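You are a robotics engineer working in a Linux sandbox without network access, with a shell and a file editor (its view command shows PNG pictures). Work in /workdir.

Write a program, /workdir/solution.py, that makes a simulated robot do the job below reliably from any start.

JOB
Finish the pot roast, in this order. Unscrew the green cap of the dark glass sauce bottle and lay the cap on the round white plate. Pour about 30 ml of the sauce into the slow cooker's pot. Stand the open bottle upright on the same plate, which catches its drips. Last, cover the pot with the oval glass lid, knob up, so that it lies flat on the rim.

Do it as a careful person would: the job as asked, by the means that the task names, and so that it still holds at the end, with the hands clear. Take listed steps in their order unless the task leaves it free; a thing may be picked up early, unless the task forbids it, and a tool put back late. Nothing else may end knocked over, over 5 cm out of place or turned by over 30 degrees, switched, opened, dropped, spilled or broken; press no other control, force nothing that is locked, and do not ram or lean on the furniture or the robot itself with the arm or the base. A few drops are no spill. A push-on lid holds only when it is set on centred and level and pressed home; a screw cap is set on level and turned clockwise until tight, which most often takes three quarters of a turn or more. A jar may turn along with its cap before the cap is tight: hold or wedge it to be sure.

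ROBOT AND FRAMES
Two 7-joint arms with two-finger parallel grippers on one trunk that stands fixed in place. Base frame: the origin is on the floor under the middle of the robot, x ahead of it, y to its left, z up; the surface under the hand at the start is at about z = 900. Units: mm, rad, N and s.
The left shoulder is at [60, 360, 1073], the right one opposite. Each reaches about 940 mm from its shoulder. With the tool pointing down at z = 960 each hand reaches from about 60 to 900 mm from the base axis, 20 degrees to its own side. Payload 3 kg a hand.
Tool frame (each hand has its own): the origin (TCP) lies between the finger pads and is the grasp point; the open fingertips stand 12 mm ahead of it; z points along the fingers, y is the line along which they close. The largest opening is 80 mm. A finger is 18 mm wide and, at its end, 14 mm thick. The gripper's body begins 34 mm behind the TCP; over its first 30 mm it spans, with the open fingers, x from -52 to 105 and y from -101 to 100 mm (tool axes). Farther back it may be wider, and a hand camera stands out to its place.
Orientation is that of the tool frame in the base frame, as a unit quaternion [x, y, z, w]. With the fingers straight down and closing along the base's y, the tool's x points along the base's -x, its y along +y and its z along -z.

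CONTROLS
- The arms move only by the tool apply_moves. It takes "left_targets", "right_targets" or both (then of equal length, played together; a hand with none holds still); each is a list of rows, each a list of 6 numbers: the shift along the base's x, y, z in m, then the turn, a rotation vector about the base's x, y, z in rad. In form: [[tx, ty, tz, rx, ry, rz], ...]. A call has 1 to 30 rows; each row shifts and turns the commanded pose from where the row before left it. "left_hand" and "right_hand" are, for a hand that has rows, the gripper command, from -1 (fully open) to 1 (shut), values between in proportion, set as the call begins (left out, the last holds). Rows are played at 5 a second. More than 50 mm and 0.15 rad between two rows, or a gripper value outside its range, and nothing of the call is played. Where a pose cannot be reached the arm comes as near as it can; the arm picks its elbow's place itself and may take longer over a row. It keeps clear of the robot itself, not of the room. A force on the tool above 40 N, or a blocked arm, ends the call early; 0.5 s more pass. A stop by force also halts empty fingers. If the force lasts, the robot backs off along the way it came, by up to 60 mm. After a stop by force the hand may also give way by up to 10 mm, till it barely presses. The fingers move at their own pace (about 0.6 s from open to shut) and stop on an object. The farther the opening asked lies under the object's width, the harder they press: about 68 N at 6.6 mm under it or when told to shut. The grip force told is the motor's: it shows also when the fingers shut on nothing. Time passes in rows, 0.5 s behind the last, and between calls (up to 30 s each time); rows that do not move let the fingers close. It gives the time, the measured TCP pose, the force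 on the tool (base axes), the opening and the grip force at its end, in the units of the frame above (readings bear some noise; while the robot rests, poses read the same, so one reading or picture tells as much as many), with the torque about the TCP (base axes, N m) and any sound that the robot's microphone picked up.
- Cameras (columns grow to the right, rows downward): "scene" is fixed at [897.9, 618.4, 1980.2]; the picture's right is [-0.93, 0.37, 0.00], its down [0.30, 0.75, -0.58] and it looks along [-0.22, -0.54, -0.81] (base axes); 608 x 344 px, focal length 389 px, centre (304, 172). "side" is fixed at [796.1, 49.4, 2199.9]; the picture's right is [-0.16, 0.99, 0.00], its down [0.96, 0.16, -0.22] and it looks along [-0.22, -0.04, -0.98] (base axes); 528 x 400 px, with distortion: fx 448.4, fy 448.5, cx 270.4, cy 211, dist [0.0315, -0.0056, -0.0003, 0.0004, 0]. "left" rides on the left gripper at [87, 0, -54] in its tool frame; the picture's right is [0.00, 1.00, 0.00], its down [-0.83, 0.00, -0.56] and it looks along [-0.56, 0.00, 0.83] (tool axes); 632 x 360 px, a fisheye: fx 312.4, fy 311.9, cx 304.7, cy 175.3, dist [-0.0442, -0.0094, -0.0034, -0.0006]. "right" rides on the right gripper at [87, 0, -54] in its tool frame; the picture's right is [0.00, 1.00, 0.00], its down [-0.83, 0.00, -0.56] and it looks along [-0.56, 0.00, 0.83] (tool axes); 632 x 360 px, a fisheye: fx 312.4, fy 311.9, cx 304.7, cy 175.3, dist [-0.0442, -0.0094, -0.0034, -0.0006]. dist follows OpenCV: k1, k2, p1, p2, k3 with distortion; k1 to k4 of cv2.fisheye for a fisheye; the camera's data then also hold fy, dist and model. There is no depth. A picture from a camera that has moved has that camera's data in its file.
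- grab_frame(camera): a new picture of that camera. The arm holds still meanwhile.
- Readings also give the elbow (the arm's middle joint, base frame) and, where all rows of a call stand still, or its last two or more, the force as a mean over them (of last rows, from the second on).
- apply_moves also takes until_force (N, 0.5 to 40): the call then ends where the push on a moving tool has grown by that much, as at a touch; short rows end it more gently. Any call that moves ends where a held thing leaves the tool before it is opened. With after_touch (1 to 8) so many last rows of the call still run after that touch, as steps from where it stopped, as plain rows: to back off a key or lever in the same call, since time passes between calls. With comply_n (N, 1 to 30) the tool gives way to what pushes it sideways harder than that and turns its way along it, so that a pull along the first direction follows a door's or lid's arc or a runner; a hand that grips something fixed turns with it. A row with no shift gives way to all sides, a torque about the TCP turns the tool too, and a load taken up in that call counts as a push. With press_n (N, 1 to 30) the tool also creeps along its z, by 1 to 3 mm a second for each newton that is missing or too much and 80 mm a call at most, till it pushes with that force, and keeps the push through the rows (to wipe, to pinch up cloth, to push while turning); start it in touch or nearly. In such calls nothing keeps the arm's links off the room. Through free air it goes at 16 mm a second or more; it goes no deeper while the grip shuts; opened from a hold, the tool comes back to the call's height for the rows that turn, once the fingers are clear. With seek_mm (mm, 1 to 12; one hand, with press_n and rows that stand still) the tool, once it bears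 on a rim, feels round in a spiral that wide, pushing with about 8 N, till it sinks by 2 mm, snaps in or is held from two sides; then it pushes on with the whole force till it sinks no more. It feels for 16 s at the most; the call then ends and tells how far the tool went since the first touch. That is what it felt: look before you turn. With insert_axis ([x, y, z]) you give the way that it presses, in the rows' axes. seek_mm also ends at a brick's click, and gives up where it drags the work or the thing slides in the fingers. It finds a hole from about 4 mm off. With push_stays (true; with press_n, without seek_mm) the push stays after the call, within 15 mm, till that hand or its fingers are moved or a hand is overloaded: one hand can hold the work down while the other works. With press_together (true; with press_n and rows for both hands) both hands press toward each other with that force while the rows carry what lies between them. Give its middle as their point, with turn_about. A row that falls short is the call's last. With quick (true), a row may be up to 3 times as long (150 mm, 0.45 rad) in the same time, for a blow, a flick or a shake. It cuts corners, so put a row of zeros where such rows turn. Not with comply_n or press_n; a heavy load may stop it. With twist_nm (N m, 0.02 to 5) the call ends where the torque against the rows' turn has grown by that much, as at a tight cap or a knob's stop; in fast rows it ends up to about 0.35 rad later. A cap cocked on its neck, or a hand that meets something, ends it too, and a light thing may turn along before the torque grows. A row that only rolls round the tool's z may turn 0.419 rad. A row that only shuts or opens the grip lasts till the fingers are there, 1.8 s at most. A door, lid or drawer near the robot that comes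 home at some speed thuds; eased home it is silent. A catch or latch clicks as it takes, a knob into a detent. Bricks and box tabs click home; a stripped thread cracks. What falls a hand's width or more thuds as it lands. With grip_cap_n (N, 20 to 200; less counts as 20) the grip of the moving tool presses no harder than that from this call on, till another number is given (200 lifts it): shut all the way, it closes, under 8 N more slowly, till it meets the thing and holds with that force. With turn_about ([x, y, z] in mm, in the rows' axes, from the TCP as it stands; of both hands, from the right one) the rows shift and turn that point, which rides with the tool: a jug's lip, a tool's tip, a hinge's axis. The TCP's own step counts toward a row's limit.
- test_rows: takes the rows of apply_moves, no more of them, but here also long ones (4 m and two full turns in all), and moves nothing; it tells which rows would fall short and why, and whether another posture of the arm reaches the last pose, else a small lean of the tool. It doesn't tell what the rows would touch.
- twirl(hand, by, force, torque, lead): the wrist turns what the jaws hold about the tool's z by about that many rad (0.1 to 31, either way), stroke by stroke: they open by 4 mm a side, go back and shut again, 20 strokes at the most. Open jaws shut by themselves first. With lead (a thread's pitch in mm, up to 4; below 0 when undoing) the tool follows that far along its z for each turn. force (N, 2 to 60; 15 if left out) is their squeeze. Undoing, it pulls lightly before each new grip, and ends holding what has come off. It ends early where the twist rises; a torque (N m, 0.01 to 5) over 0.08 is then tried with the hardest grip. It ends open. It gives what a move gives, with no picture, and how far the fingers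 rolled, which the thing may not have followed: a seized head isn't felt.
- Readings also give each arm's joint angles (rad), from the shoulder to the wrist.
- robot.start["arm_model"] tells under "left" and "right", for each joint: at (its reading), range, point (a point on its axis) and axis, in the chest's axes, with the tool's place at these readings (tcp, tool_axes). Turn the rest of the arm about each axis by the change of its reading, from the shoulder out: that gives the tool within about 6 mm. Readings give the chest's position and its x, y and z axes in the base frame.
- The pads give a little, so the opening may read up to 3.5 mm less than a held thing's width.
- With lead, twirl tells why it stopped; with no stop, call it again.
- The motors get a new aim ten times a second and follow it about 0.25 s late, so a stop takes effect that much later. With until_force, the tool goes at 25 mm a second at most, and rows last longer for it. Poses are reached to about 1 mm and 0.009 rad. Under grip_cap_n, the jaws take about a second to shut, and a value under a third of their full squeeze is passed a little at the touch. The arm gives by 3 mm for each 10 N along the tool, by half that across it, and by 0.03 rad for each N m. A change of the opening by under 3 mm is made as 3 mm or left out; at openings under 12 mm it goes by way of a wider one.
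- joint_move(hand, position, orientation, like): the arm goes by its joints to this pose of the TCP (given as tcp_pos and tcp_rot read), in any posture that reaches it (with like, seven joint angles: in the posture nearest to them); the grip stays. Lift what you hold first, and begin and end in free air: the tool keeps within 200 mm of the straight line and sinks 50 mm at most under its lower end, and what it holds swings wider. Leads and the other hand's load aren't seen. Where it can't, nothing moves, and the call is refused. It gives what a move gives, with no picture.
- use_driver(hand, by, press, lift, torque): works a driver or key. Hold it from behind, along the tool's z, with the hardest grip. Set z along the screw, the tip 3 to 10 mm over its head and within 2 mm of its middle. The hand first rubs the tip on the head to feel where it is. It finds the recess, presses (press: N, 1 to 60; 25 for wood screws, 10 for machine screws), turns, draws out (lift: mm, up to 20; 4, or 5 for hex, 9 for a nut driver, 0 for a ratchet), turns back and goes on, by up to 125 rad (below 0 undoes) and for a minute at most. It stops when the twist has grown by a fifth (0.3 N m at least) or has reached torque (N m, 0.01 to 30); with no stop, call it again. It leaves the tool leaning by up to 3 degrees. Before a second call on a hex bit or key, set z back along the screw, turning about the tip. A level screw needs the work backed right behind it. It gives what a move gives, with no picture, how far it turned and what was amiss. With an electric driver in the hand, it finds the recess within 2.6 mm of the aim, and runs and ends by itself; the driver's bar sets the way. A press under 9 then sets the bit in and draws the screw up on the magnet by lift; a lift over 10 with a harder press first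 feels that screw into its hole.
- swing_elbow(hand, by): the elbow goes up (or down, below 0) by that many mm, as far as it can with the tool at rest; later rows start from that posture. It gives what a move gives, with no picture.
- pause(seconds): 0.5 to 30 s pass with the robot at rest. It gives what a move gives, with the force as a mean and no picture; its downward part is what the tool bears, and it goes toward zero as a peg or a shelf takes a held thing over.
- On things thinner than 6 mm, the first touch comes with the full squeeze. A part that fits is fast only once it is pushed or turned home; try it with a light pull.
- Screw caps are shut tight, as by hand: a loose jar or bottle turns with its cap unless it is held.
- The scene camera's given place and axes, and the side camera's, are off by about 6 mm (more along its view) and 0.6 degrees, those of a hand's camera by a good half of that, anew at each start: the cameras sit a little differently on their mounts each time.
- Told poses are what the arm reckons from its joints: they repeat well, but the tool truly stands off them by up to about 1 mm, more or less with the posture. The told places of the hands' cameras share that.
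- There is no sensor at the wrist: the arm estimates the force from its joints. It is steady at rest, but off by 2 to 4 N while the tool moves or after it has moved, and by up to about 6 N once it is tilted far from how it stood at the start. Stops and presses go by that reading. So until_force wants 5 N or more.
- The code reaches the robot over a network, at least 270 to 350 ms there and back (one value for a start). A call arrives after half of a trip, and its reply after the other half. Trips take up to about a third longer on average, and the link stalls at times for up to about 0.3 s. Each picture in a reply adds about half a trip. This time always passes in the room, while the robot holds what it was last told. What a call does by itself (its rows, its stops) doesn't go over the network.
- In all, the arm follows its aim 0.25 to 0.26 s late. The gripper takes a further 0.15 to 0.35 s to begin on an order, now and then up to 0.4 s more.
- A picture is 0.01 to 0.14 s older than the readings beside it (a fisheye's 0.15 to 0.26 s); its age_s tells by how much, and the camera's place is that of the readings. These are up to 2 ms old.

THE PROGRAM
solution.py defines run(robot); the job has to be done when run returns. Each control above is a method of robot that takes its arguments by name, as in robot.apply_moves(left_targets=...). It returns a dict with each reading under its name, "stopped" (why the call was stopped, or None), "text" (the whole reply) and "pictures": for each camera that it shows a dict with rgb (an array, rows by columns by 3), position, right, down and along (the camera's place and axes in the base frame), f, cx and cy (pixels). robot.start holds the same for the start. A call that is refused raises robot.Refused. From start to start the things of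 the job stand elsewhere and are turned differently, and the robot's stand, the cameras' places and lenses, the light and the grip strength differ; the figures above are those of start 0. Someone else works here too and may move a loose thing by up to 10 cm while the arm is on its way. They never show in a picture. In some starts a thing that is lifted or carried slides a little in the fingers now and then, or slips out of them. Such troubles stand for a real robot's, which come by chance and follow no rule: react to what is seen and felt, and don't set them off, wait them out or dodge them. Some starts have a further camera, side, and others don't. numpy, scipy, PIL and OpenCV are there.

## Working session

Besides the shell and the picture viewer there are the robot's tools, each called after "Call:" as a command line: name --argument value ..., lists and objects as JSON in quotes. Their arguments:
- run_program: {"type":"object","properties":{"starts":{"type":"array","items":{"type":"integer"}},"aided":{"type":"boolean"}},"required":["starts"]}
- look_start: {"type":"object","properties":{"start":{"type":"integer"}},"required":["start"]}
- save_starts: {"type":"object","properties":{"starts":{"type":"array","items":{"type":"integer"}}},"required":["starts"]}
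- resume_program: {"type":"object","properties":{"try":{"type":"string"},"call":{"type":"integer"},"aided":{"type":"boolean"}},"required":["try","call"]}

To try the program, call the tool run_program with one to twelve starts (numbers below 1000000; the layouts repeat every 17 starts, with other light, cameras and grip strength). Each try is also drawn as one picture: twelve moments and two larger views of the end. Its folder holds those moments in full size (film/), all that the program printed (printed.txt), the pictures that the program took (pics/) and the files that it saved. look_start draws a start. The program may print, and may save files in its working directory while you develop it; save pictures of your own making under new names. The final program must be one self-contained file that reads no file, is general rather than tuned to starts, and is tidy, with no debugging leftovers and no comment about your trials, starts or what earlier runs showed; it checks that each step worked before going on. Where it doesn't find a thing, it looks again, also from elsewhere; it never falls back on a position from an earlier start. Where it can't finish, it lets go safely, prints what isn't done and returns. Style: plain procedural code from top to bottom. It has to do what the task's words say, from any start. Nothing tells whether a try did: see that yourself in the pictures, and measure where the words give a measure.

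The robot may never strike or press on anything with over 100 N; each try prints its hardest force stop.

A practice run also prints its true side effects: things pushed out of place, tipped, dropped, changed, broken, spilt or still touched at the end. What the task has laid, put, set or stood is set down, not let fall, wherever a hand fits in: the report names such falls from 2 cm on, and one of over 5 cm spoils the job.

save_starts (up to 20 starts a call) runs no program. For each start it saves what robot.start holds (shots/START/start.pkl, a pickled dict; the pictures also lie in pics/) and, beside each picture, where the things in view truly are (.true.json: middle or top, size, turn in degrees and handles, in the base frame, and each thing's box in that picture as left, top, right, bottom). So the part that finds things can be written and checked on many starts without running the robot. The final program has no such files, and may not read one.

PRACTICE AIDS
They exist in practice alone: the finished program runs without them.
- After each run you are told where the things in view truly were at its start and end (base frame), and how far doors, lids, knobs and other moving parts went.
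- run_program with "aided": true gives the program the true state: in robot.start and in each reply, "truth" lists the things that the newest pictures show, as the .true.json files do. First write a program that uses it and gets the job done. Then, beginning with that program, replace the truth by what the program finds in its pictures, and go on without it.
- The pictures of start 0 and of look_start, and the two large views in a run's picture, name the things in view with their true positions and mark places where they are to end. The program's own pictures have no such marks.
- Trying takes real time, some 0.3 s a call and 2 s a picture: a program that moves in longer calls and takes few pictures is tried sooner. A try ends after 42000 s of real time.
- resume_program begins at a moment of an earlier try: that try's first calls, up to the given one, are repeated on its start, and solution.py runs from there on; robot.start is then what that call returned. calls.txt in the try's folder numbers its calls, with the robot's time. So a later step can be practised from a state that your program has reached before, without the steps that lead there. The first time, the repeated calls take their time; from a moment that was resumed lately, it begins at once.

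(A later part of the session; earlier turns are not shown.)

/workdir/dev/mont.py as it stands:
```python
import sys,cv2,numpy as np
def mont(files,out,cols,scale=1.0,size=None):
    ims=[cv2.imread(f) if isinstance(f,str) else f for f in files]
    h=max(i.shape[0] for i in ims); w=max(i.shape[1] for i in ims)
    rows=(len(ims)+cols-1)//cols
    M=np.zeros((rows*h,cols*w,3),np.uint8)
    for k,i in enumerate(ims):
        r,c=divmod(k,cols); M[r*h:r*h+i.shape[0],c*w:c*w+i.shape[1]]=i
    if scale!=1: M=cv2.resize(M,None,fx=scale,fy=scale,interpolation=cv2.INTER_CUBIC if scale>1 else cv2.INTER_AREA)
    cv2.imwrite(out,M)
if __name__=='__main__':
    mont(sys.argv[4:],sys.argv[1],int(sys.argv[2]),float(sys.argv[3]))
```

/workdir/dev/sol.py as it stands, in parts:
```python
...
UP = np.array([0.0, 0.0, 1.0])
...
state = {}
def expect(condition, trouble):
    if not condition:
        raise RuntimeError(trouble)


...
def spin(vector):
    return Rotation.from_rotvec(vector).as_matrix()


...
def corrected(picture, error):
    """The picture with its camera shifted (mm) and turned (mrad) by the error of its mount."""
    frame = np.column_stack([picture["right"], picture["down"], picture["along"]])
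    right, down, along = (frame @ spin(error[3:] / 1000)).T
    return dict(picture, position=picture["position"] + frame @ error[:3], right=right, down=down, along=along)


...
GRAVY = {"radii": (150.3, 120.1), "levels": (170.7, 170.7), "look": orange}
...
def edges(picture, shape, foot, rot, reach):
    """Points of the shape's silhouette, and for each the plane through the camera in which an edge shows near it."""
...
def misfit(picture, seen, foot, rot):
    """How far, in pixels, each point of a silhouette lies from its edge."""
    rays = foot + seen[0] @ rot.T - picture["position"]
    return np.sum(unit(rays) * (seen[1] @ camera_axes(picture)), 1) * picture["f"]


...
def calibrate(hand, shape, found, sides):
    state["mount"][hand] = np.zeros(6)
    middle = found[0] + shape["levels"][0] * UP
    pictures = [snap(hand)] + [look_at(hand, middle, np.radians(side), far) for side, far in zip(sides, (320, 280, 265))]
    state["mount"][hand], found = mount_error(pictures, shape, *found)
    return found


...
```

```bash
cd /workdir && sed -n 1,420p dev/sol.py
```

```text
"""Finish the pot roast: open the sauce, pour 30 ml, put cap and bottle on the plate, cover the pot.

The left hand holds the bottle from the side and pours; the right hand unscrews the cap. No arm
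reaches both lid and pot, so the right hand brings the lid in front of the cooker and the left
hand sets it on. Everything is found with the two hand cameras. Units: mm, rad, N, ml.
"""
import cv2
import numpy as np
from scipy.ndimage import gaussian_filter1d
from scipy.optimize import least_squares
from scipy.spatial.transform import Rotation

UP = np.array([0.0, 0.0, 1.0])
COUNTER = 900.0
PLATE_FLOOR = 906.0
RIM = 1092.0

# Heights over the bottle's foot, and the lid's heights over its lower edge.
GRIP = 67.0
COLLAR = 109.6
CAP_GRIP = 127.0
MOUTH = 126.0
LID_HANDLE = 67.0

# What the bottle can still hold at each tilt in degrees, from its inner shape.
DOSE = 30.0
TILTS = [40, 50, 60, 65, 70, 74, 78, 92, 96]
HOLDS = [137, 136, 134, 130, 123, 114, 98, 25, 8]

SHOULDER = {"left": np.array([60.0, 360.0, 1073.0]), "right": np.array([60.0, -360.0, 1073.0])}
SIDE_POSTURE = [-0.3, -0.3, 0.3, 2.4, 1.5, 1.8, 1.0]
DOWN_POSTURE = [0.1, -0.3, 0.0, 1.9, 0.0, 1.5, -1.4]

# Places from which a hand overlooks the counter: x, y and the side that its camera is on, in degrees.
LOOKOUTS = {"left": [(500, 330, 90), (370, 250, 180), (600, 330, 180), (370, 0, 180)],
            "right": [(500, -430, -90), (370, -250, -180), (600, -360, -180), (480, -200, -90)]}

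state = {}


def expect(condition, trouble):
    if not condition:
        raise RuntimeError(trouble)


# Geometry

def heading(angle):
    return np.array([np.cos(angle), np.sin(angle), 0.0])


def spin(vector):
    return Rotation.from_rotvec(vector).as_matrix()


def at_height(point, z):
    return np.array([point[0], point[1], z])


def apart(a, b):
    return np.hypot(a[0] - b[0], a[1] - b[1])


def axes(z, x):
    return np.column_stack([x, np.cross(z, x), z])


def from_above(camera_side):
    return axes(-UP, heading(camera_side))


def from_side(angle, tilt=0.0):
    ahead = heading(angle)
    return axes(ahead * np.cos(tilt) - UP * np.sin(tilt), ahead * np.sin(tilt) + UP * np.cos(tilt))


def long_axis(rot, near):
    """The direction of an oval's long axis that lies nearest to the angle given."""
    yaw = np.arctan2(rot[1, 0], rot[0, 0])
    return yaw + np.pi * np.round((near - yaw) / np.pi)


def oval(a, b, count=120):
    """Points round a level ellipse, and their outward normals."""
    turn = np.linspace(0, 2 * np.pi, count, endpoint=False)
    normals = np.column_stack([b * np.cos(turn), a * np.sin(turn), 0 * turn])
    points = np.column_stack([a * np.cos(turn), b * np.sin(turn), 0 * turn])
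    return points, normals / np.linalg.norm(normals, axis=1, keepdims=True)


# Pictures

def corrected(picture, error):
    """The picture with its camera shifted (mm) and turned (mrad) by the error of its mount."""
    frame = np.column_stack([picture["right"], picture["down"], picture["along"]])
    right, down, along = (frame @ spin(error[3:] / 1000)).T
    return dict(picture, position=picture["position"] + frame @ error[:3], right=right, down=down, along=along)


def snap(hand):
    return corrected(state["robot"].grab_frame(camera=hand)["pictures"][hand], state["mount"][hand])


def camera_axes(picture):
    return np.array([picture["right"], picture["down"], picture["along"]])


def project(picture, points):
    """Fisheye pixels of base-frame points; those beyond the lens's view land far outside the picture."""
    local = (points - picture["position"]) @ camera_axes(picture).T
    radius = np.hypot(local[..., 0], local[..., 1]) + 1e-9
    angle = np.arctan2(radius, local[..., 2])
    scale = np.where(angle < 1.05, angle * np.polyval([*picture["dist"][::-1], 1], angle ** 2), 10) / radius
    return np.stack([picture["cx"] + picture["f"] * scale * local[..., 0],
                     picture["cy"] + picture["fy"] * scale * local[..., 1]], -1)


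def sample(picture, image, points):
    pixels = project(picture, points).astype(np.float32)
    return cv2.remap(image, pixels[..., 0], pixels[..., 1], cv2.INTER_LINEAR, borderValue=float("nan"))


def covered_by(picture, points):
    """Mask of the pixels within the outline of these points."""
    mask = np.zeros(picture["rgb"].shape[:2], np.uint8)
    return cv2.fillConvexPoly(mask, cv2.convexHull(project(picture, points).astype(np.int32)), 1) > 0


def colours(picture):
    return cv2.split(cv2.GaussianBlur(picture["rgb"].astype(np.float32), (0, 0), 1.0))


def green(picture):
    r, g, b = colours(picture)
    return 7 * np.minimum(g - (r + b) / 2, g - r) / (g + 60)


def orange(picture):
    r, _, b = colours(picture)
    return (r - b) / 90


def white(picture):
    return (np.min(colours(picture), 0) - 40) / 150


def bright(picture):
    return np.log((np.mean(colours(picture), 0) + 10) / 35)


# Each thing is found by an oval part of it: its radii, its lowest and highest level over the thing's
# foot, and what sets it off in a picture. The lid's steel band is a line, the others are solid.
GRAVY = {"radii": (150.3, 120.1), "levels": (170.7, 170.7), "look": orange}
PLATE = {"radii": (100.0, 100.0), "levels": (21.5, 21.5), "look": white}
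LID = {"radii": (159.5, 129.8), "levels": (9.3, 9.3), "look": bright}
CAPPED = {"radii": (13.8, 13.8), "levels": (COLLAR, 130.0), "look": green}
OPENED = {"radii": (13.8, 13.8), "levels": (COLLAR, COLLAR), "look": green}
LOOSE_CAP = {"radii": (13.8, 13.8), "levels": (0.0, 16.5), "look": green}


def candidates(picture, shape, near, reach):
    """The three places within reach of the foot given, and at its height, that look most like the shape."""
    radii, cell, level = shape["radii"], 2.5, np.mean(shape["levels"]) * UP
    half = int((radii[0] + 15) / cell)
    xs, ys = (np.arange(-r - half * cell, r + (half + 1) * cell, cell) for r in np.broadcast_to(reach, 2))
    feet = near + np.stack([*np.meshgrid(xs, ys), np.zeros((len(ys), len(xs)))], -1)
    seen = np.clip(np.nan_to_num(sample(picture, shape["look"](picture), feet + level)), 0, 1.5 if shape is LID else 1)
    x, y = np.meshgrid(*[cell * np.arange(-half, half + 1)] * 2)
    yaws, scores = np.radians(np.arange(0, 180, 180 if radii[0] == radii[1] else 6)), []
    for yaw in yaws:
        out = np.hypot((x * np.cos(yaw) + y * np.sin(yaw)) / radii[0], (y * np.cos(yaw) - x * np.sin(yaw)) / radii[1])
        out = (out - 1) * np.mean(radii)
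        on, off = (abs(out) < 3, abs(abs(out) - 8) < 3) if shape is LID else (abs(out + 7) <= 7, abs(out - 7) < 7)
        scores.append(cv2.matchTemplate(seen, (on / on.sum() - off / off.sum()).astype(np.float32), cv2.TM_CCORR))
    scores = np.array(scores)
    for _ in range(3):
        turn, row, column = np.unravel_index(scores.argmax(), scores.shape)
        yield feet[row + half, column + half], spin(yaws[turn] * UP)
        scores[:, max(row - 10, 0):row + 11, max(column - 10, 0):column + 11] = -9


def unit(vectors):
    return vectors / np.linalg.norm(vectors, axis=-1, keepdims=True)


def edges(picture, shape, foot, rot, reach):
    """Points of the shape's silhouette, and for each the plane through the camera in which an edge shows near it."""
    points, outward = oval(*shape["radii"])
    facing = np.sum(((picture["position"] - foot) @ rot - points) * outward, 1)
    points[:, 2] = np.where(facing > 0, *shape["levels"])
    rays, tangents = foot + points @ rot.T - picture["position"], np.cross(UP, outward) @ rot.T
    grain = min(0.5, 0.7 * np.median(np.linalg.norm(rays, axis=1)) / picture["f"]) if shape is not LID else 0.5
    steps = np.arange(-reach - 10 * grain, reach + 10.1 * grain, grain)
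    across = rays[:, None] + steps[:, None] * unit(np.cross(rays, tangents))[:, None]
    profiles = sample(picture, shape["look"](picture), picture["position"] + across)
    if shape is LID:
        smooth = gaussian_filter1d(profiles, 2)
        strength = smooth[:, 10:-10] - np.maximum(smooth[:, :-20], smooth[:, 20:])
    else:
        strength = -7 * gaussian_filter1d(profiles, 2, order=1)[:, 10:-10]
    behind_neck = (facing < 0.6 * facing.min()) & (shape is OPENED)
    clear = np.flatnonzero((strength.max(1) > 0.15) & ~behind_neck)
    planes = unit(np.cross(across[clear, 10 + strength[clear].argmax(1)], tangents[clear]))
    return points[clear], planes @ camera_axes(picture).T


def misfit(picture, seen, foot, rot):
    """How far, in pixels, each point of a silhouette lies from its edge."""
    rays = foot + seen[0] @ rot.T - picture["position"]
    return np.sum(unit(rays) * (seen[1] @ camera_axes(picture)), 1) * picture["f"]


def fit(picture, shape, foot, rot=np.eye(3), freedom=None):
    """Foot and axes of a shape near the guess, or None. Its freedom is a list of shifts and turns; else it lies level."""
    freedom = np.diag([20, 20, 0, 0, 0, 0.15])[[0, 1, 5]] if freedom is None else np.array(freedom)
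    change = np.zeros(len(freedom))

    def placed(change):
        return foot + change @ freedom[:, :3], spin(change @ freedom[:, 3:]) @ rot

    for reach in (8, 5, 3):
        seen = edges(picture, shape, *placed(change), reach)
        if len(seen[0]) < 30:
            return None
        change = least_squares(lambda c: np.r_[misfit(picture, seen, *placed(c)), c], change,
                               loss="cauchy", f_scale=reach / 3, max_nfev=20).x
    pixel = np.linalg.norm(foot + shape["levels"][0] * rot[:, 2] - picture["position"]) / picture["f"]
    close = abs(misfit(picture, seen, *placed(change))) < 1 + (0.8 if state["calibrated"] else 2) / pixel
    if state.get("why"): print(len(close), close.sum(), np.median(abs(misfit(picture, seen, *placed(change)))).round(2), end=" ")
    return placed(change) if close.sum() >= (70 if shape in (CAPPED, LOOSE_CAP) else 30) and close.mean() > 0.6 else None


def find(picture, shape, near, reach):
    """Foot and axes of a shape that stands level within reach of the foot given, or None."""
    return next(filter(None, (fit(picture, shape, *guess) for guess in candidates(picture, shape, near, reach))), None)


# Moves

def pose(hand):
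    now = state["now"]
    return np.array(now[hand + "_tcp_pos"]), Rotation.from_quat(now[hand + "_tcp_rot"]).as_matrix()


def holds(hand, width):
    now = state["now"]
    return abs(now[hand + "_finger_gap"] - width) < 4 and now[hand + "_finger_force"] > 10


def shifted(hand, shift):
    return state[hand][0] + shift, state[hand][1]


def play(hand, poses, step, turn, still, **options):
    """Send the rows that lead through the poses; tell why the arm was stopped, if it was."""
    rows = []
    for point, rot in poses:
        shift, swing = point - state[hand][0], Rotation.from_matrix(rot @ state[hand][1].T).as_rotvec()
        count = int(np.ceil(max(1, np.linalg.norm(shift) / step, np.linalg.norm(swing) / turn)))
        rows += [(np.r_[shift / 1000, swing] / count).tolist()] * count
        state[hand] = point, rot
    rows += [[0.0] * 6] * still
    for first in range(0, len(rows), 30):
        state["now"] = state["robot"].apply_moves(**{hand + "_targets": rows[first:first + 30]}, **options)
        if state["now"]["stopped"]:
            state[hand] = pose(hand)
            return state["now"]["stopped"]
    return None


def move(hand, *poses, step=40, turn=0.12, still=0, **options):
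    stopped = play(hand, poses, step, turn, still, **options)
    expect(not stopped, f"the {hand} arm was stopped ({stopped})")
    (point, rot), (aim, aimed_rot) = pose(hand), state[hand]
    expect(np.linalg.norm(point - aim) < 8 and np.trace(rot.T @ aimed_rot) > 2.995, f"the {hand} arm fell short")


def lower(hand, depth, step, force):
    """Go down until the load meets its support."""
    expect(play(hand, [shifted(hand, -depth * UP)], step, 0.1, 0, until_force=force), "nothing was felt underneath")


def open_to(hand, opening):
    play(hand, [], 0, 0, 2, **{hand + "_hand": 1 - opening / 40})


def grip(hand, force, width):
    play(hand, [], 0, 0, 2, **{hand + "_hand": 1}, grip_cap_n=force)
    expect(holds(hand, width), f"the {hand} hand has not got hold")


def swing_to(hand, point, rot, posture):
    state["now"] = state["robot"].joint_move(hand=hand, position=point.tolist(), like=posture,
                                             orientation=Rotation.from_matrix(rot).as_quat().tolist())
    state[hand] = pose(hand) if state["now"]["stopped"] else (point, rot)
    expect(not state["now"]["stopped"], f"the {hand} arm was stopped")


def lookout(hand, number=0):
    x, y, side = LOOKOUTS[hand][number]
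    return np.array([x, y, 1370.0]), from_above(np.radians(side))


def park(hand):
    """Draw the empty hand back and up, out of the way of the other."""
    point, rot = state[hand]
    if point[2] < 1240:
        back = point - 70 * rot[:, 2] + 8 * UP
        play(hand, [(back, rot)], 15, 0.1, 0)
        play(hand, [(at_height(back - 50 * rot[:, 2], max(back[2], 1170)), rot)], 40, 0.1, 0)
    aside = np.array([430.0, 1.4 * SHOULDER[hand][1], 1340.0]), lookout(hand)[1]
    if rot[2, 2] > -0.7:
        move(hand, (np.array([430.0, 250.0, 1260.0]), from_side(-np.pi / 2)))
        swing_to(hand, *aside, DOWN_POSTURE)
    else:
        move(hand, aside)


def leaning(hand, point):
    """A turn that tilts a hanging tool away from its shoulder as far as the reach to the point needs."""
    outward = at_height(point - SHOULDER[hand], 0)
    reach = np.linalg.norm(outward)
    return spin(np.cross(outward / reach, UP) * np.clip((reach - 640) / 500, 0, 0.4))


def look_at(hand, point, camera_side, distance):
    rot = leaning(hand, point) @ from_above(camera_side)
    move(hand, (point - rot @ [87 - 0.44 * distance, 0, 0.9 * distance - 54], rot), still=1)
    return snap(hand)


def search(hand, name, shape, near, reach):
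    """Look from one lookout after another until the shape shows on the counter near this place."""
    for number in range(len(LOOKOUTS[hand])):
        move(hand, lookout(hand, number), still=1)
        found = find(snap(hand), shape, at_height(near, COUNTER), reach)
        if found:
            return found
    raise RuntimeError(f"the {name} was not found")


def still_at(hand, name, shape, foot, allowed):
    """Look once more before acting, since someone may have moved the thing."""
    found = find(snap(hand), shape, foot, allowed + 5)
    expect(found and apart(found[0], foot) < allowed, f"the {name} is no longer where it was")
    return found[0]


# Pot, plate and cameras

def mount_error(pictures, shape, foot, rot):
    """How a camera sits on its mount, from several views of one shape, and where that shape is."""
    views = []
    for picture in pictures:
        found = find(picture, shape, foot, 30)
        expect(found, "a landmark was lost from view")
        views.append((picture, edges(picture, shape, *found, 5)))

    def placed(x):
        return foot + [x[6], x[7], 0], spin(x[8] * UP) @ rot

    def misfits(x):
        return [misfit(corrected(picture, x[:6]), seen, *placed(x)) for picture, seen in views]

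    x = least_squares(lambda x: np.concatenate(misfits(x) + [x / [3, 3, 3, 5, 5, 5, 30, 30, 0.5]]), np.zeros(9),
                      loss="soft_l1", f_scale=0.7, max_nfev=40).x
    if state.get("why"): print([np.median(abs(m)).round(2) for m in misfits(x)])
    expect(max(np.median(abs(m)) for m in misfits(x)) < 1.5, "the views of a landmark disagree")
    return x[:6], placed(x)


def calibrate(hand, shape, found, sides):
    state["mount"][hand] = np.zeros(6)
    middle = found[0] + shape["levels"][0] * UP
    pictures = [snap(hand)] + [look_at(hand, middle, np.radians(side), far) for side, far in zip(sides, (320, 280, 265))]
    state["mount"][hand], found = mount_error(pictures, shape, *found)
    return found


def find_plate():
    return search("right", "plate", PLATE, (430, -200), (250, 350))


def survey():
    move("right", lookout("right"))
    state["pot"] = calibrate("left", GRAVY, search("left", "pot", GRAVY, (750, 150), 220), (160, 240, 90))
    move("left", lookout("left"))
    state["plate"] = calibrate("right", PLATE, find_plate(), (-160, -240, -90))[0]
    state["calibrated"] = True
    print("mount", state["mount"]["left"], state["mount"]["right"], state["pot"][0], np.degrees(long_axis(state["pot"][1], 1.5)).round(1), state["plate"])


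def work_spot():
    """A free place on the counter in front of the cooker, which both hands reach."""
    return np.array([state["pot"][0][0] - 320, np.clip(state["plate"][1] + 160, 30, 200), COUNTER])


# The bottle

def cooker_outline():
    """Points round the pot, its handles and, on the side that faces the robot, its panel and dial."""
    centre, rot = state["pot"]
    row = np.linspace(-1, 1, 12)[:, None]
    parts = [oval(180, 150)[0], [0, 160, 0] + row * [80, 0, 0], [45, 174, 0] + row * [22, 0, 0]]
    parts += [[end, 0, 0] + row * [0, 65, 0] for end in (-246, -210, 210, 246)]
    return centre + np.vstack(parts) @ spin(long_axis(rot, np.pi / 2) * UP).T


def clearance(point, angle, obstacles):
    """Room between obstacles and the left hand on its level way in to the point."""
    back, aside = ((obstacles - point) @ spin((angle + np.pi) * UP))[:, :2].T
    parts = [(-12, 34, 56), (34, 215, 102), (215, 400, 70)]
    return min(np.hypot(np.maximum(0, np.maximum(near - back, back - far)), np.maximum(0, abs(aside) - half)).min()
               for near, far, half in parts)


def side_heading(point, keep_off_plate):
    """The best heading for the left hand to come level to the point, or None if there is no room."""
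    bearing = np.arctan2(*(point - SHOULDER["left"])[1::-1])
    costs = {}
```

```bash
cd /workdir && sed -n 420,1000p dev/sol.py
```

```text
    costs = {}
    for angle in np.radians(np.arange(-135, -30, 5)):
        wrist = [apart(point - back * heading(angle), SHOULDER["left"]) for back in (207, 320)]
        room = clearance(point, angle, cooker_outline())
        over_plate = keep_off_plate and clearance(point, angle, state["plate"] + oval(100, 100)[0]) < 5
        if angle < bearing - 0.35 and room > 15 and min(wrist) > 280 and wrist[0] < 760 and not over_plate:
            costs[angle] = 20 * abs(angle + np.pi / 2) + max(0, 35 - room) + max(0, 320 - min(wrist))
    return min(costs, key=costs.get, default=None)


def find_bottle():
    """The foot of the capped bottle, once two views agree on it."""
    middle, sightings = np.array([state["pot"][0][0] - 290, 50, COUNTER]), []
    for hand, number in [("left", 0), ("right", 0), ("left", 1), ("left", 2), ("left", 3), ("right", 1)]:
        move(hand, lookout(hand, number), still=1)
        found = find(snap(hand), CAPPED, middle, (190, 420))
        if hand == "right":
            park(hand)
        if found:
            if any(apart(earlier, found[0]) < 15 for earlier in sightings):
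                return found[0]
            sightings.append(found[0])
    raise RuntimeError("the bottle was not found standing on the counter")


def shift_bottle(foot):
    """Lift the bottle by its cap from a cramped place to the work spot."""
    away = foot - state["pot"][0]
    rot = from_above(np.clip(np.arctan2(away[1], away[0]) % (2 * np.pi), 2.2, 3.9))
    open_to("left", 50)
    move("left", (foot + (CAP_GRIP + 150) * UP, rot), (foot + (CAP_GRIP + 70) * UP, rot), still=1)
    foot = still_at("left", "bottle", CAPPED, foot, 15)
    move("left", (foot + (CAP_GRIP + 30) * UP, rot), (foot + (CAP_GRIP - 2) * UP, rot), step=15)
    still_at("left", "bottle", CAPPED, foot, 5)
    grip("left", 45, 27)
    move("left", shifted("left", 26 * UP), (work_spot() + (CAP_GRIP + 24) * UP, rot), step=15, still=1)
    lower("left", 36, 3, 6)
    open_to("left", 50)
    park("left")


def take_bottle():
    foot = find_bottle()
    if state.pop("cramped", False) or side_heading(foot, True) is None:
        shift_bottle(foot)
        foot = find_bottle()
    angle = side_heading(foot, True)
    expect(angle is not None, "there is no room for the hand beside the bottle")
    rot, ahead = from_side(angle), heading(angle)
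    open_to("left", 80)
    swing_to("left", np.array([430.0, 180.0, 1260.0]), from_side(-np.pi / 2), SIDE_POSTURE)
    state["cramped"] = True
    move("left", (at_height(foot - 110 * ahead, 1200), rot), (at_height(foot - 110 * ahead, 1095), rot), step=30, still=1)
    state["cramped"] = False
    foot = still_at("left", "bottle", CAPPED, foot, 15)
    move("left", (foot - 75 * ahead + (GRIP + 15) * UP, rot), step=30)
    still_at("left", "bottle", CAPPED, foot, 15)
    move("left", (foot + GRIP * UP, rot), step=20, still=1)
    foot = still_at("left", "bottle", CAPPED, foot, 10)
    move("left", (foot + GRIP * UP, rot), step=5)
    grip("left", 200, 45.5)
    neck_in_hand(CAPPED)
    move("left", shifted("left", 28 * UP), step=10)
    move("left", (work_spot() + (GRIP + 28) * UP, from_side(-np.pi / 2)), step=25, turn=0.08, still=1)


def neck_in_hand(part):
    """Where the collar of the held bottle is in the left tool's frame."""
    picture, (point, rot) = snap("left"), pose("left")
    upright = rot[:, [1, 2, 0]]
    found = fit(picture, part, point - GRIP * upright[:, 2], upright, 20 * np.eye(3, 6))
    expect(found, "the neck of the bottle is not in view")
    neck = (found[0] + COLLAR * upright[:, 2] - point) @ rot
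    print("neck", neck.round(1))
    return neck


def unscrew():
    """Undo the cap in short strokes, since the hands would meet in long ones, till a light pull lifts it."""
    neck = neck_in_hand(CAPPED)
    point, rot = pose("left")
    foot = point + rot @ neck - COLLAR * UP
    rot = from_above(-np.pi / 2)
    open_to("right", 44)
    move("right", (foot + [0, -120, CAP_GRIP + 200], rot), (foot + (CAP_GRIP + 64) * UP, rot), still=1)
    foot = still_at("right", "bottle", CAPPED, foot, 10)
    move("right", (foot + (CAP_GRIP + 30) * UP, rot), (foot + CAP_GRIP * UP, rot), step=12)
    for stroke in range(16):
        move("right", (state["right"][0], spin(-0.5 * UP) @ rot), turn=0.14)
        grip("right", 40 if stroke < 8 else 200, 27)
        move("right", (state["right"][0] + 0.55 * UP, spin(0.5 * UP) @ rot), turn=0.14, still=1)
        if stroke >= 3:
            before = pose("right")[0] - pose("left")[0]
            move("right", shifted("right", 4 * UP), step=2, still=2)
            if (pose("right")[0] - pose("left")[0] - before)[2] > 2.6 and holds("right", 27):
                move("right", shifted("right", 30 * UP), step=5, until_force=12)
                neck_in_hand(OPENED)
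                return
            move("right", shifted("right", -4 * UP))
        open_to("right", 38)
    raise RuntimeError("the cap does not come off")


def lay_cap():
    """Lay the cap on the far half of the plate, with the fingers along the plate's edge."""
    rot = from_above(-np.pi)
    move("right", shifted("right", [0, -60, 15]), step=20)
    move("left", (at_height(work_spot(), state["left"][0][2]) + [0, 170, 0], state["left"][1]), step=25)
    move("right", (at_height(state["plate"] + [0, 0, 0], 1100), rot), still=1)
    found = find(snap("right"), PLATE, state["plate"], 130)
    expect(found, "the plate was not found")
    state["plate"] = found[0]
    place = at_height(state["plate"] + [38, 0, 0], PLATE_FLOOR)
    move("right", (place + 60 * UP, rot), (place + 26 * UP, rot), step=25, still=1)
    print("plate again", (fit(snap("right"), PLATE, state["plate"]) or [None])[0])
    lower("right", 20, 2, 5)
    open_to("right", 38)
    move("right", shifted("right", 20 * UP), step=10)
    move("right", (place + 170 * UP, rot), still=1)
    print("cap at", (find(snap("right"), LOOSE_CAP, place, 60) or [None])[0])
    park("right")


def pouring(degrees):
    """The left tool's pose that tilts the bottle with its lip low over the gravy and its foot over the rim."""
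    tilt = np.radians(degrees)
    rot = from_side(np.radians(-100), tilt)
    lip = at_height(state["pot"][0] + [-40, -75, 0], RIM + 23 + max(MOUTH * np.cos(tilt), 25))
    return lip - rot @ [MOUTH - GRIP, 0, 11], rot


def falling_sauce():
    """The number of dark pixels under the lip that are not the bottle's own."""
    picture, (point, rot) = snap("left"), pose("left")
    lip = point + rot @ [MOUTH - GRIP, 0, 11]
    fall = covered_by(picture, np.vstack([lip + oval(8, 8, 12)[0], at_height(lip, COUNTER + GRAVY["levels"][0]) + oval(16, 16, 12)[0]]))
    red, gravy = colours(picture)[0], orange(picture) > 0.4
    bottle = cv2.morphologyEx((~gravy).astype(np.uint8), cv2.MORPH_OPEN, cv2.getStructuringElement(cv2.MORPH_ELLIPSE, (61, 61)))
    return int((fall & (red < 0.55 * np.median(red[gravy])) & (cv2.dilate(bottle, np.ones((9, 9))) == 0)).sum())


def tilt_of_bottle():
    return np.degrees(np.arccos(pose("left")[1][2, 0]))


def pour():
    """Tilt until the first drops fall, which tells the fill; then tilt on to where the bottle holds one dose less."""
    move("left", (at_height(state["left"][0], 1215), state["left"][1]), pouring(25), pouring(40), step=30, turn=0.08, still=1)
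    neck_in_hand(OPENED)
    if state.get("dry"):
        move("left", pouring(60), turn=0.06)
        neck_in_hand(OPENED)
    else:
        degrees = 50
        while True:
            move("left", pouring(degrees), turn=0.04)
            drops = falling_sauce()
            print(round(degrees, 1), round(tilt_of_bottle(), 2), drops)
            if drops > 40:
                break
            expect(degrees < 93, "the bottle is empty")
            degrees = min(degrees + 5, np.interp(3 - np.interp(degrees, TILTS, HOLDS), np.negative(HOLDS), TILTS))
        last = np.interp(DOSE - np.interp(tilt_of_bottle(), TILTS, HOLDS), np.negative(HOLDS), TILTS)
        move("left", pouring(last), turn=0.015, still=20)
        print("end", last, tilt_of_bottle(), falling_sauce())
        neck_in_hand(OPENED)
    move("left", pouring(60), pouring(45), pouring(25), step=30, turn=0.1)
    move("left", (at_height(work_spot() + [0, 90, 0], 1215), from_side(-np.pi / 2)), step=30, turn=0.08)


def stand_bottle():
    state["plate"] = find_plate()[0]
    place = at_height(state["plate"] + [-18, 0, 0], PLATE_FLOOR + GRIP)
    angle = side_heading(place, False)
    expect(angle is not None, "there is no room for the hand beside the plate")
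    rot, ahead = from_side(angle), heading(angle)
    move("left", (place - 130 * ahead + 60 * UP, rot), step=30, turn=0.08, still=1)
    neck_in_hand(OPENED)
    move("left", (place + 35 * UP, rot), (place + 15 * UP, rot), step=20, still=1)
    still_at("right", "plate", PLATE, state["plate"], 10)
    lower("left", 30, 2, 6)
    open_to("left", 56)
    open_to("left", 80)
    move("left", shifted("left", -70 * ahead + 8 * UP), step=15)
    print("bottle at", (fit(snap("left"), OPENED, at_height(place, PLATE_FLOOR)) or [None])[0])
    snap("right")
    park("left")


# The lid

def take_lid(hand, lid, side, lean):
    """Grip the middle of the lid's handle, with the tool leaning about the handle's bar."""
    open_to(hand, 44)
    found = find(look_at(hand, lid[0], long_axis(lid[1], side), 340), LID, lid[0], 130)
    expect(found and apart(found[0], lid[0]) < 40, "the lid is no longer where it lay")
    along = long_axis(found[1], side)
    rot = spin(-lean * heading(along)) @ from_above(along)
    handle = found[0] + LID_HANDLE * UP
    for back, step in ((45, 30), (0, 12)):
        move(hand, (handle - back * rot[:, 2], rot), step=step, still=1)
        seen = fit(snap(hand), LID, *found)
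        expect(seen and apart(seen[0], found[0]) < 5, "the lid is no longer where it lay")
    grip(hand, 200, 14.5)
    state["lid in hand"] = (found[0] - handle) @ rot, rot.T @ spin(along * UP)
    move(hand, shifted(hand, 25 * UP), step=6, still=1)
    see_lid_in_hand(hand)


def see_lid_in_hand(hand):
    picture, (point, rot) = snap(hand), pose(hand)
    offset, turned = state["lid in hand"]
    along, across, up = (rot @ turned).T
    turns = [np.r_[np.cross(axis, -LID_HANDLE * up), axis] * 0.05 for axis in (along, across)]
    found = fit(picture, LID, point + rot @ offset, rot @ turned, [np.r_[5 * along, 0, 0, 0], np.r_[3 * up, 0, 0, 0]] + turns)
    print("lid in hand", found and (((found[0] - point) @ rot - offset), np.degrees(Rotation.from_matrix(rot.T @ found[1] @ turned.T).as_rotvec())))


def lid_at(centre, z, along):
    """The tool's pose that holds the lid level, with its lower edge at this height."""
    offset, turned = state["lid in hand"]
    rot = spin(along * UP) @ turned.T
    return at_height(centre, z) - rot @ offset, rot


def bring_lid():
    """Carry the lid over the bottle to a free place in front of the cooker."""
    lid = search("right", "lid", LID, (650, -300), 300)
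    take_lid("right", lid, -np.pi, 0)
    along = long_axis(lid[1], -np.pi)
    rest = np.array([state["pot"][0][0] - 335, np.clip(state["plate"][1] + 295, 110, 270), COUNTER])
    move("right", lid_at(lid[0], 1060, along), lid_at([rest[0], lid[0][1]], 1060, along), step=25, still=1)
    see_lid_in_hand("right")
    move("right", lid_at(rest, 1060, -np.pi / 2), lid_at(rest, COUNTER + 15, -np.pi / 2), step=25, turn=0.08, still=1)
    see_lid_in_hand("right")
    lower("right", 30, 2, 8)
    open_to("right", 44)
    park("right")
    state["lid"] = rest


def cover():
    centre, rot = state["pot"]
    state["pot"] = find(look_at("left", at_height(centre, RIM), np.pi / 2, 270), GRAVY, centre, 130)
    expect(state["pot"], "the pot was not found")
    print("pot", centre.round(1), state["pot"][0].round(1))
    centre, along = state["pot"][0], long_axis(state["pot"][1], np.pi / 2)
    lid = search("left", "lid", LID, state["lid"], 200)
    take_lid("left", lid, np.pi / 2, np.clip((apart(centre, SHOULDER["left"]) - 670) / 270, 0, 0.4))
    move("left", lid_at(lid[0], RIM + 35, along), lid_at(centre, RIM + 35, along), lid_at(centre, RIM + 14, along), step=25, still=2)
    see_lid_in_hand("left")
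    print("error", (pose("left")[0] - state["left"][0]).round(1))
    move("left", (state["left"][0] + at_height(state["left"][0] - pose("left")[0], -4), state["left"][1]), step=2, still=2)
    see_lid_in_hand("left")
    lower("left", 18, 0.7, 6)
    see_lid_in_hand("left")
    open_to("left", 44)
    move("left", shifted("left", -50 * state["left"][1][:, 2]), step=15)
    seat = at_height(centre, RIM)
    found = fit(look_at("left", seat, np.pi / 2, 270), LID, seat, spin(along * UP), np.diag([10, 10, 5, 0.05, 0.05, 0.1]))
    print("seated", found and ((found[0] - seat).round(1), np.degrees(found[1][:2, 2])))
    park("left")


def begin(robot):
    state.update(robot=robot, now=robot.start, calibrated=False, mount={"left": np.zeros(6), "right": np.zeros(6)})
    for hand in SHOULDER:
        state[hand] = pose(hand)


def run(robot):
    begin(robot)
    for step, hand, tries in [(survey, "right", 2), (take_bottle, "left", 3), (unscrew, "right", 1), (lay_cap, "right", 1), (pour, "left", 1),
                              (stand_bottle, "left", 2), (bring_lid, "right", 3), (cover, "left", 3)]:
        for attempt in range(tries):
            try:
                step()
                break
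            except RuntimeError as trouble:
                print("TROUBLE", step.__name__, trouble)
                snap("left"), snap("right"), robot.grab_frame(camera="scene")
                if state["now"][hand + "_finger_force"] < 10 or state["now"][hand + "_finger_gap"] < 5:
                    open_to(hand, 80 if hand == "left" else 44)
                    park(hand)
                    snap(hand), robot.grab_frame(camera="scene")
        else:
            print("Not done:", step.__name__)
            return
```

```bash
cd /workdir && cat /tmp/t3.py; cat dev/data.py; cat dev/show.py; cat dev/tr.sh; ls runs; nproc
```

```text
import sys,time,re; sys.path.insert(0,'/workdir/dev')
from sol import *; import sol; from data import *
np.set_printoptions(precision=1,suppress=True,linewidth=170)
state['calibrated']=False; state['why']=False
for r in sys.argv[1:]:
    L=log(r); T=L[7]['all']
    for cam,shape,name in (('left',GRAVY,'pot rim'),('right',PLATE,'side plate')):
        P=[e['pic'] for e in L[:8] if e['cam']==cam][1:]
        t=at_height(C(T[name]),900); f=find(P[0],shape,t,200)
        state['why']=False; x,f=mount_error(P,shape,*f); print(r,cam,len(P),x,f[0]-t,np.degrees(long_axis(f[1],1.5)).round(1))
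import pickle,json,glob,numpy as np
def fix(p): return {k:(np.array(v) if isinstance(v,list) else v) for k,v in p.items()}
def shots():
    for d in sorted(glob.glob('/workdir/shots/*'),key=lambda s:int(s.split('/')[-1])):
        s=int(d.split('/')[-1]); D=pickle.load(open(d+'/start.pkl','rb')); T={}
        for f in glob.glob(d+'/pics/*.true.json'):
            for t in json.load(open(f))['things']: T[t['name']]=t
        yield s,{c:fix(p) for c,p in D['pictures'].items()},T
def log(r):
    L=pickle.load(open(f'/workdir/runs/{r}/log.pkl','rb')); T={}
    for e in L:
        T.update(e['truth']); e['all']=dict(T); e['pic']=fix(e['pic'])
    return L
def C(t): return np.array(t.get('centre',t.get('top')),float)
import sys,pickle,cv2,numpy as np; sys.path.insert(0,'/workdir/dev')
from mont import mont
log=pickle.load(open(sys.argv[1]+'/log.pkl','rb')); cols=int(sys.argv[2]); sc=float(sys.argv[3]); ns=[int(a) for a in sys.argv[4:]]
ims=[]
for e in log:
    if not ns or e['n'] in ns:
        i=e['pic']['rgb'][:,:,::-1].copy(); cv2.putText(i,f"{e['n']} {e['cam']}",(5,28),0,1,(0,255,255),2); ims.append(i)
mont(ims,'/tmp/v/a.png',cols,sc)
#!/bin/bash
sed -n "$2p" /workdir/runs/$1/trace.txt | sed -e 's/apply_moves //; s/_targets//; s/stopped in row.*force on the tool changed.*/TOUCH/' -e "s/[{}',]//g; s/\.0\b//g; s/(browni /(B /; s/(side p /(P /; s/(glass  /(L /; s/(bottle /(C /" | cut -c1-${3:-170}
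002_start0
003_start0
004_start0
005_start0
006_start0
007_start0
008_start0
009_start0
010_start0
011_start0
012_start1
013_start10
013_start11
013_start12
013_start9
014_start12
014_start16
014_start2
014_start9
2
```

```bash
cd /workdir && python3 - <<'E'
s=open('dev/sol.py').read()
old=s[s.index("    def placed(x):\n        return foot + [x[6]"):s.index("def calibrate(")]
new='''    spread = np.array([3, 3, 3, 5, 5, 5, 30, 30, 0.5 * (shape is GRAVY)])

    def placed(x):
        return foot + [x[6], x[7], 0], spin(x[8] * UP) @ rot

    def misfits(x):
        return [misfit(corrected(picture, x[:6]), seen, *placed(x)) for picture, seen in views]

    x = spread * least_squares(lambda x: np.concatenate(misfits(spread * x) + [x]), np.zeros(9), loss="soft_l1", f_scale=0.7).x
    if state.get("why"): print([np.median(abs(m)).round(2) for m in misfits(x)])
    expect(max(np.median(abs(m)) for m in misfits(x)) < 1.5, "the views of a landmark disagree")
    return x[:6], placed(x)


'''
s=s.replace(old,new)
s=s.replace('''        views.append((picture, edges(picture, shape, *found, 5)))

    spread''','''        views.append((picture, edges(picture, shape, *found, 5)))
    spread''')
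s=s.replace('''np.diag([20, 20, 0, 0, 0, 0.15])[[0, 1, 5]] if''','''np.diag([20, 20, 0, 0, 0, 0.15])[[0, 1, 5] if np.ptp(shape["radii"]) else [0, 1]] if''')
open('dev/sol.py','w').write(s)
E
sed -i "s/state\['why'\]=False; x/state['why']=False; t0=time.time(); x/; s/round(1))$/round(1),round(time.time()-t0,1))/" /tmp/t3.py; OMP_NUM_THREADS=1 timeout 500 python3 /tmp/t3.py 014_start2 014_start9 014_start12 014_start16
```

```text
014_start2 left 3 [ 1.5  2.6 -2.6 -4.8 -2.1 -6.7] [ 2.  -0.9  0. ] 89.5 0.2
014_start2 right 3 [ 0.6 -1.1 -5.  -9.9 -4.1  4.5] [0.4 0.4 0. ] 0.0 0.1
014_start9 left 3 [-0.2  0.3  0.5 -7.4  0.8  0.3] [ 0.3 -0.6  0. ] 90.3 0.2
014_start9 right 3 [-3.2  0.5 -2.4 -3.8  7.1  6.9] [ 0.1 -0.3  0. ] 0.0 0.1
014_start12 left 3 [-0.7  1.  -4.1 -3.1 -1.1 -3.7] [ 1.1 -0.2  0. ] 89.7 0.2
014_start12 right 3 [-2.2  0.4  2.   6.6  6.8 -0.5] [0.2 1.1 0. ] 0.0 0.1
014_start16 left 3 [ 0.2 -1.2  3.5 -5.  -1.1  4.8] [-0.1 -0.3  0. ] 90.2 0.1
014_start16 right 3 [ 2.6  2.6 -4.3 -8.6  1.1  2.2] [-0.  -0.4  0. ] 0.0 0.1
```

```bash
cd /workdir && cat dev/kin.py; dev/tr.sh 014_start16 '1,40' 220
```

```text
import numpy as np, pickle
from scipy.spatial.transform import Rotation as Rot
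from scipy.optimize import least_squares
D=pickle.load(open('/workdir/shots/0/start.pkl','rb'))
AM=D['arm_model']; CH=np.array([0,0,1073.])
def rot(a,t):
    K=np.array([[0,-a[2],a[1]],[a[2],0,-a[0]],[-a[1],a[0],0]])
    return np.eye(3)+np.sin(t)*K+(1-np.cos(t))*K@K
def fk(h,q):
    m=AM[h]; R=np.eye(3); t=np.zeros(3); pts=[]; axs=[]
    for i in range(7):
        a=np.array(m['axis'][i]); a=a/np.linalg.norm(a); p=np.array(m['point'][i])
        pts.append(R@p+t+CH); axs.append(R@a)
        Ri=rot(a,q[i]-m['at'][i]); ti=p-Ri@p
        t=R@ti+t; R=R@Ri
    return R@np.array(m['tcp'])+t+CH, R@np.array(m['tool_axes']).T, np.array(pts), np.array(axs)
def ik(h,p,R,q0,it=60,margin=0.05):
    lim=np.array(AM[h]['range']); q=np.array(q0,float)
    for k in range(it):
        pp,RR,pts,axs=fk(h,q)
        e=np.r_[(p-pp)/300,Rot.from_matrix(R@RR.T).as_rotvec()]
        if np.linalg.norm(e)<1e-3: return q,True
        J=np.vstack([np.cross(axs,pp-pts).T/300,axs.T])
        free=np.ones(7,bool)
        for _ in range(3):
            Jf=J*free
            dq=Jf.T@np.linalg.solve(Jf@Jf.T+1e-3*np.eye(6),e)
            dq*=min(1,0.3/max(1e-9,np.abs(dq).max()))
            bad=((q+dq<lim[:,0]+margin)|(q+dq>lim[:,1]-margin))&free
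            if not bad.any(): break
            free&=~bad
        q=np.clip(q+dq,lim[:,0]+margin,lim[:,1]-margin)
    return q,False
def frame(z,x):
    z=np.array(z,float); z/=np.linalg.norm(z); x=np.array(x,float); x=x-z*(x@z); x/=np.linalg.norm(x)
    return np.column_stack([x,np.cross(z,x),z])
def side(az,pitch,up=1):
    az,pitch=np.radians([az,pitch])
    return frame([np.cos(az)*np.cos(pitch),np.sin(az)*np.cos(pitch),-np.sin(pitch)],[0,0,up])
def marg(h,q):
    lim=np.array(AM[h]['range']); return np.minimum(q-lim[:,0],lim[:,1]-q)
def best(h,p,R,n=30,seed=0):
    rng=np.random.default_rng(seed); lim=np.array(AM[h]['range']); out=[]
    for k in range(n):
        q0=np.array(AM[h]['at'])+rng.normal(0,0.9,7)*(k>0); q0=np.clip(q0,lim[:,0]+.1,lim[:,1]-.1)
        q,ok=ik(h,np.array(p,float),R,q0)
        if ok:
            pts=fk(h,q)[2]
            if pts[3][2]>1100: out.append((marg(h,q).min(),q,pts))
    out.sort(key=lambda a:-a[0]); return out
1 3.5 right: 14 r [499.4 -429.9 1370.5] F[0.9 0.8 0.8] gap 79.9/0 q[0.7 -0.32 -0.65 1.54 -0.19 1.85 -1.56]  
2 7.4 left: 15 l [499.4 330.1 1369.8] F[-0.7 -0.3 0.1] gap 79.9/0 q[0.27 -0.25 -0.15 1.56 -0.04 1.83 -1.46]  
3 pic left [(B [531 226 963] 76 0) (P [377 -118 910] 9 0) (L [742 -246 938] -2 0) (C [531 226 1021] 76 0)]
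4 pic left [(B [531 226 963] 76 0) (P [377 -118 910] 9 0) (L [742 -246 938] -2 0) (C [531 226 1021] 76 0)]
5 12.5 left: 15 l [665.9 209.2 1295.5] F[-0.9 1.7 -0.1] gap 79.9/0 q[0.29 0.17 -0.04 1.31 -0 1.52 0.24]  
6 pic left [(B [531 226 963] 76 0) (P [377 -118 910] 9 0) (L [742 -246 938] -2 0)]
7 16.8 left: 15 l [726.3 238 1253.9] F[-1 0.3 0.5] gap 79.9/0.1 q[0.13 0.33 0.07 1.19 -0.02 1.48 -1.38]  
8 pic left [(B [531 226 963] 76 0) (P [377 -118 910] 9 0) (L [742 -246 938] -2 0)]
9 19.8 left: 7 l [500 330.7 1370.5] F[1.1 0.4 0.3] gap 79.9/0.2 q[0.06 -0.25 0.01 1.57 0.01 1.82 -1.51]  
10 21 right: 2 r [500.2 -430.1 1370.4] F[1 0.5 -0.1] gap 79.9/0.1 q[0.7 -0.31 -0.65 1.54 -0.19 1.85 -1.55]  
11 pic right [(B [531 226 963] 76 0) (P [377 -118 910] 9 0) (L [742 -246 938] -2 0) (C [531 226 1021] 76 0)]
12 pic right [(B [531 226 963] 76 0) (P [377 -118 910] 9 0) (L [742 -246 938] -2 0) (C [531 226 1021] 76 0)]
13 25.9 right: 15 r [326.2 -130.3 1155.6] F[1 -0.2 -0.5] gap 79.9/0 q[0.46 -0.68 0.2 2.47 0.13 1.34 0.59]  
14 pic right [(B [531 226 963] 76 0) (P [377 -118 910] 9 0) (L [742 -246 938] -2 0) (C [531 226 1021] 76 0)]
15 30.3 right: 15 r [379.4 -159.6 1106.9] F[0.4 -0.1 -0.1] gap 79.9/0 q[0.76 -0.56 -0.18 2.52 -0.1 1.19 -0.92]  
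16 pic right [(B [531 226 963] 76 0) (P [377 -118 910] 9 0) (L [742 -246 938] -2 0) (C [531 226 1021] 76 0)]
17 32.2 left: 2 l [499.7 330 1371.1] F[0 0.8 0.5] gap 79.9/0 q[0.06 -0.25 0.01 1.56 0.01 1.83 -1.51]  
18 pic left [(B [531 226 963] 76 0) (P [377 -118 910] 9 0) (L [742 -246 938] -2 0) (C [531 226 1021] 76 0)]
19 35.9 right: 11 r [498.5 -429.7 1371.3] F[1.1 -0.5 0.3] gap 79.9/0 q[0.65 -0.31 -0.61 1.54 -0.18 1.85 -1.56]  
20 pic right [(B [531 226 963] 76 0) (P [377 -118 910] 9 0) (L [742 -246 938] -2 0) (C [531 226 1021] 76 0)]
21 37.9 right: 3 r [428.4 -503.4 1340.4] F[0 0 -0.1] gap 79.9/0.1 q[0.58 -0.58 -0.61 1.79 -0.33 1.82 -1.6]  
22 39.6 left: 2 left_hand: -0.25 l [499.6 330.2 1371] F[-1 1.4 1] gap 50/0 q[0.06 -0.25 0.01 1.56 0.01 1.83 -1.51]  
23 43.6 left: 16 l [529.1 228.2 1098.6] F[-1 0.6 0.8] gap 50/0.2 q[-0.02 -0.21 0.28 2.22 0.06 1.12 0.1]  
24 pic left [(B [531 226 963] 76 0) (P [377 -118 910] 9 0) (L [742 -246 938] -2 0) (C [531 226 1021] 76 0)]
25 46.2 left: 6 l [528.1 226.6 1027] F[-0.2 -0.2 0.7] gap 50/0.2 q[-0.02 -0.13 0.29 2.34 0.04 0.93 0.12]  
26 pic left [(B [531 226 963] 76 0) (P [377 -118 910] 9 0) (L [742 -246 938] -2 0) (C [531 226 1021] 76 0)]
27 49 left: 2 left_hand: 1 grip_cap_n: 45 l [528.1 226.6 1027.2] F[0.2 -0.4 0.8] gap 26.6/40.1 q[-0.02 -0.13 0.29 2.34 0.04 0.93 0.12]  
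28 53.2 left: 17 l [428.9 42.4 1052.7] F[0.3 1.5 -1.8] gap 26.6/40.3 q[0.17 -0.18 0.52 2.3 0.1 1.01 0.5]  
29 56.2 left: 12 until_force: 6 l [429.3 41.6 1027.2] F[0.3 0.1 -1.8] gap 26.6/40.1 q[0.17 -0.14 0.53 2.33 0.09 0.94 0.52] TOUCH
30 57.7 left: 2 left_hand: -0.25 l [429.4 41.6 1027.5] F[0.6 0 -0.2] gap 49.6/0 q[0.17 -0.14 0.53 2.33 0.09 0.94 0.52]  
31 59.8 left: 6 l [428.5 42.3 1106] F[-0.5 1.4 -0.1] gap 49.6/0.1 q[0.18 -0.24 0.5 2.21 0.12 1.15 0.49]  
32 61 left: 2 l [429 42 1169.9] F[0.9 1.5 -1.1] gap 49.6/0.1 q[0.18 -0.27 0.48 2.07 0.12 1.31 0.48]  
33 64.5 left: 13 l [430.7 504.7 1340.6] F[0.5 0 -0.1] gap 49.6/0 q[0.24 -0.47 -0.42 1.79 -0.19 1.78 -1.75]  
34 66.7 left: 6 l [500.3 330.4 1370.2] F[-1 1.3 -1.4] gap 49.6/0.1 q[0.35 -0.25 -0.22 1.56 -0.05 1.83 -1.46]  
35 pic left [(B [433 45 963] 76 0) (P [377 -118 910] 9 0) (L [742 -246 938] -2 0)]
36 68.9 right: 4 r [498.8 -428.9 1370.6] F[0.7 0.1 -1.4] gap 79.9/0 q[0.66 -0.31 -0.62 1.55 -0.19 1.85 -1.56]  
37 pic right [(B [433 45 963] 76 0) (P [377 -118 910] 9 0) (L [742 -246 938] -2 0)]
38 70.9 right: 3 r [428.5 -502.9 1340.4] F[1.2 -0.1 0.1] gap 79.9/0.1 q[0.56 -0.57 -0.6 1.8 -0.32 1.82 -1.61]  
39 74.7 left: 15 l [600.1 330.4 1370.1] F[1.1 -0.2 -0.6] gap 49.6/0 q[0.24 0.1 -0.21 1.15 0.03 1.89 0.04]  
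40 pic left [(B [433 45 963] 76 0) (P [377 -118 910] 9 0) (L [742 -246 938] -2 0)]
```

```bash
cd /workdir && sed -i 's/(-160, -240, -90))\[0\]/(-160, -90, -10))[0]/' dev/sol.py && grep -n "(-160" dev/sol.py
```

```text
388:    state["plate"] = calibrate("right", PLATE, find_plate(), (-160, -90, -10))[0]
```

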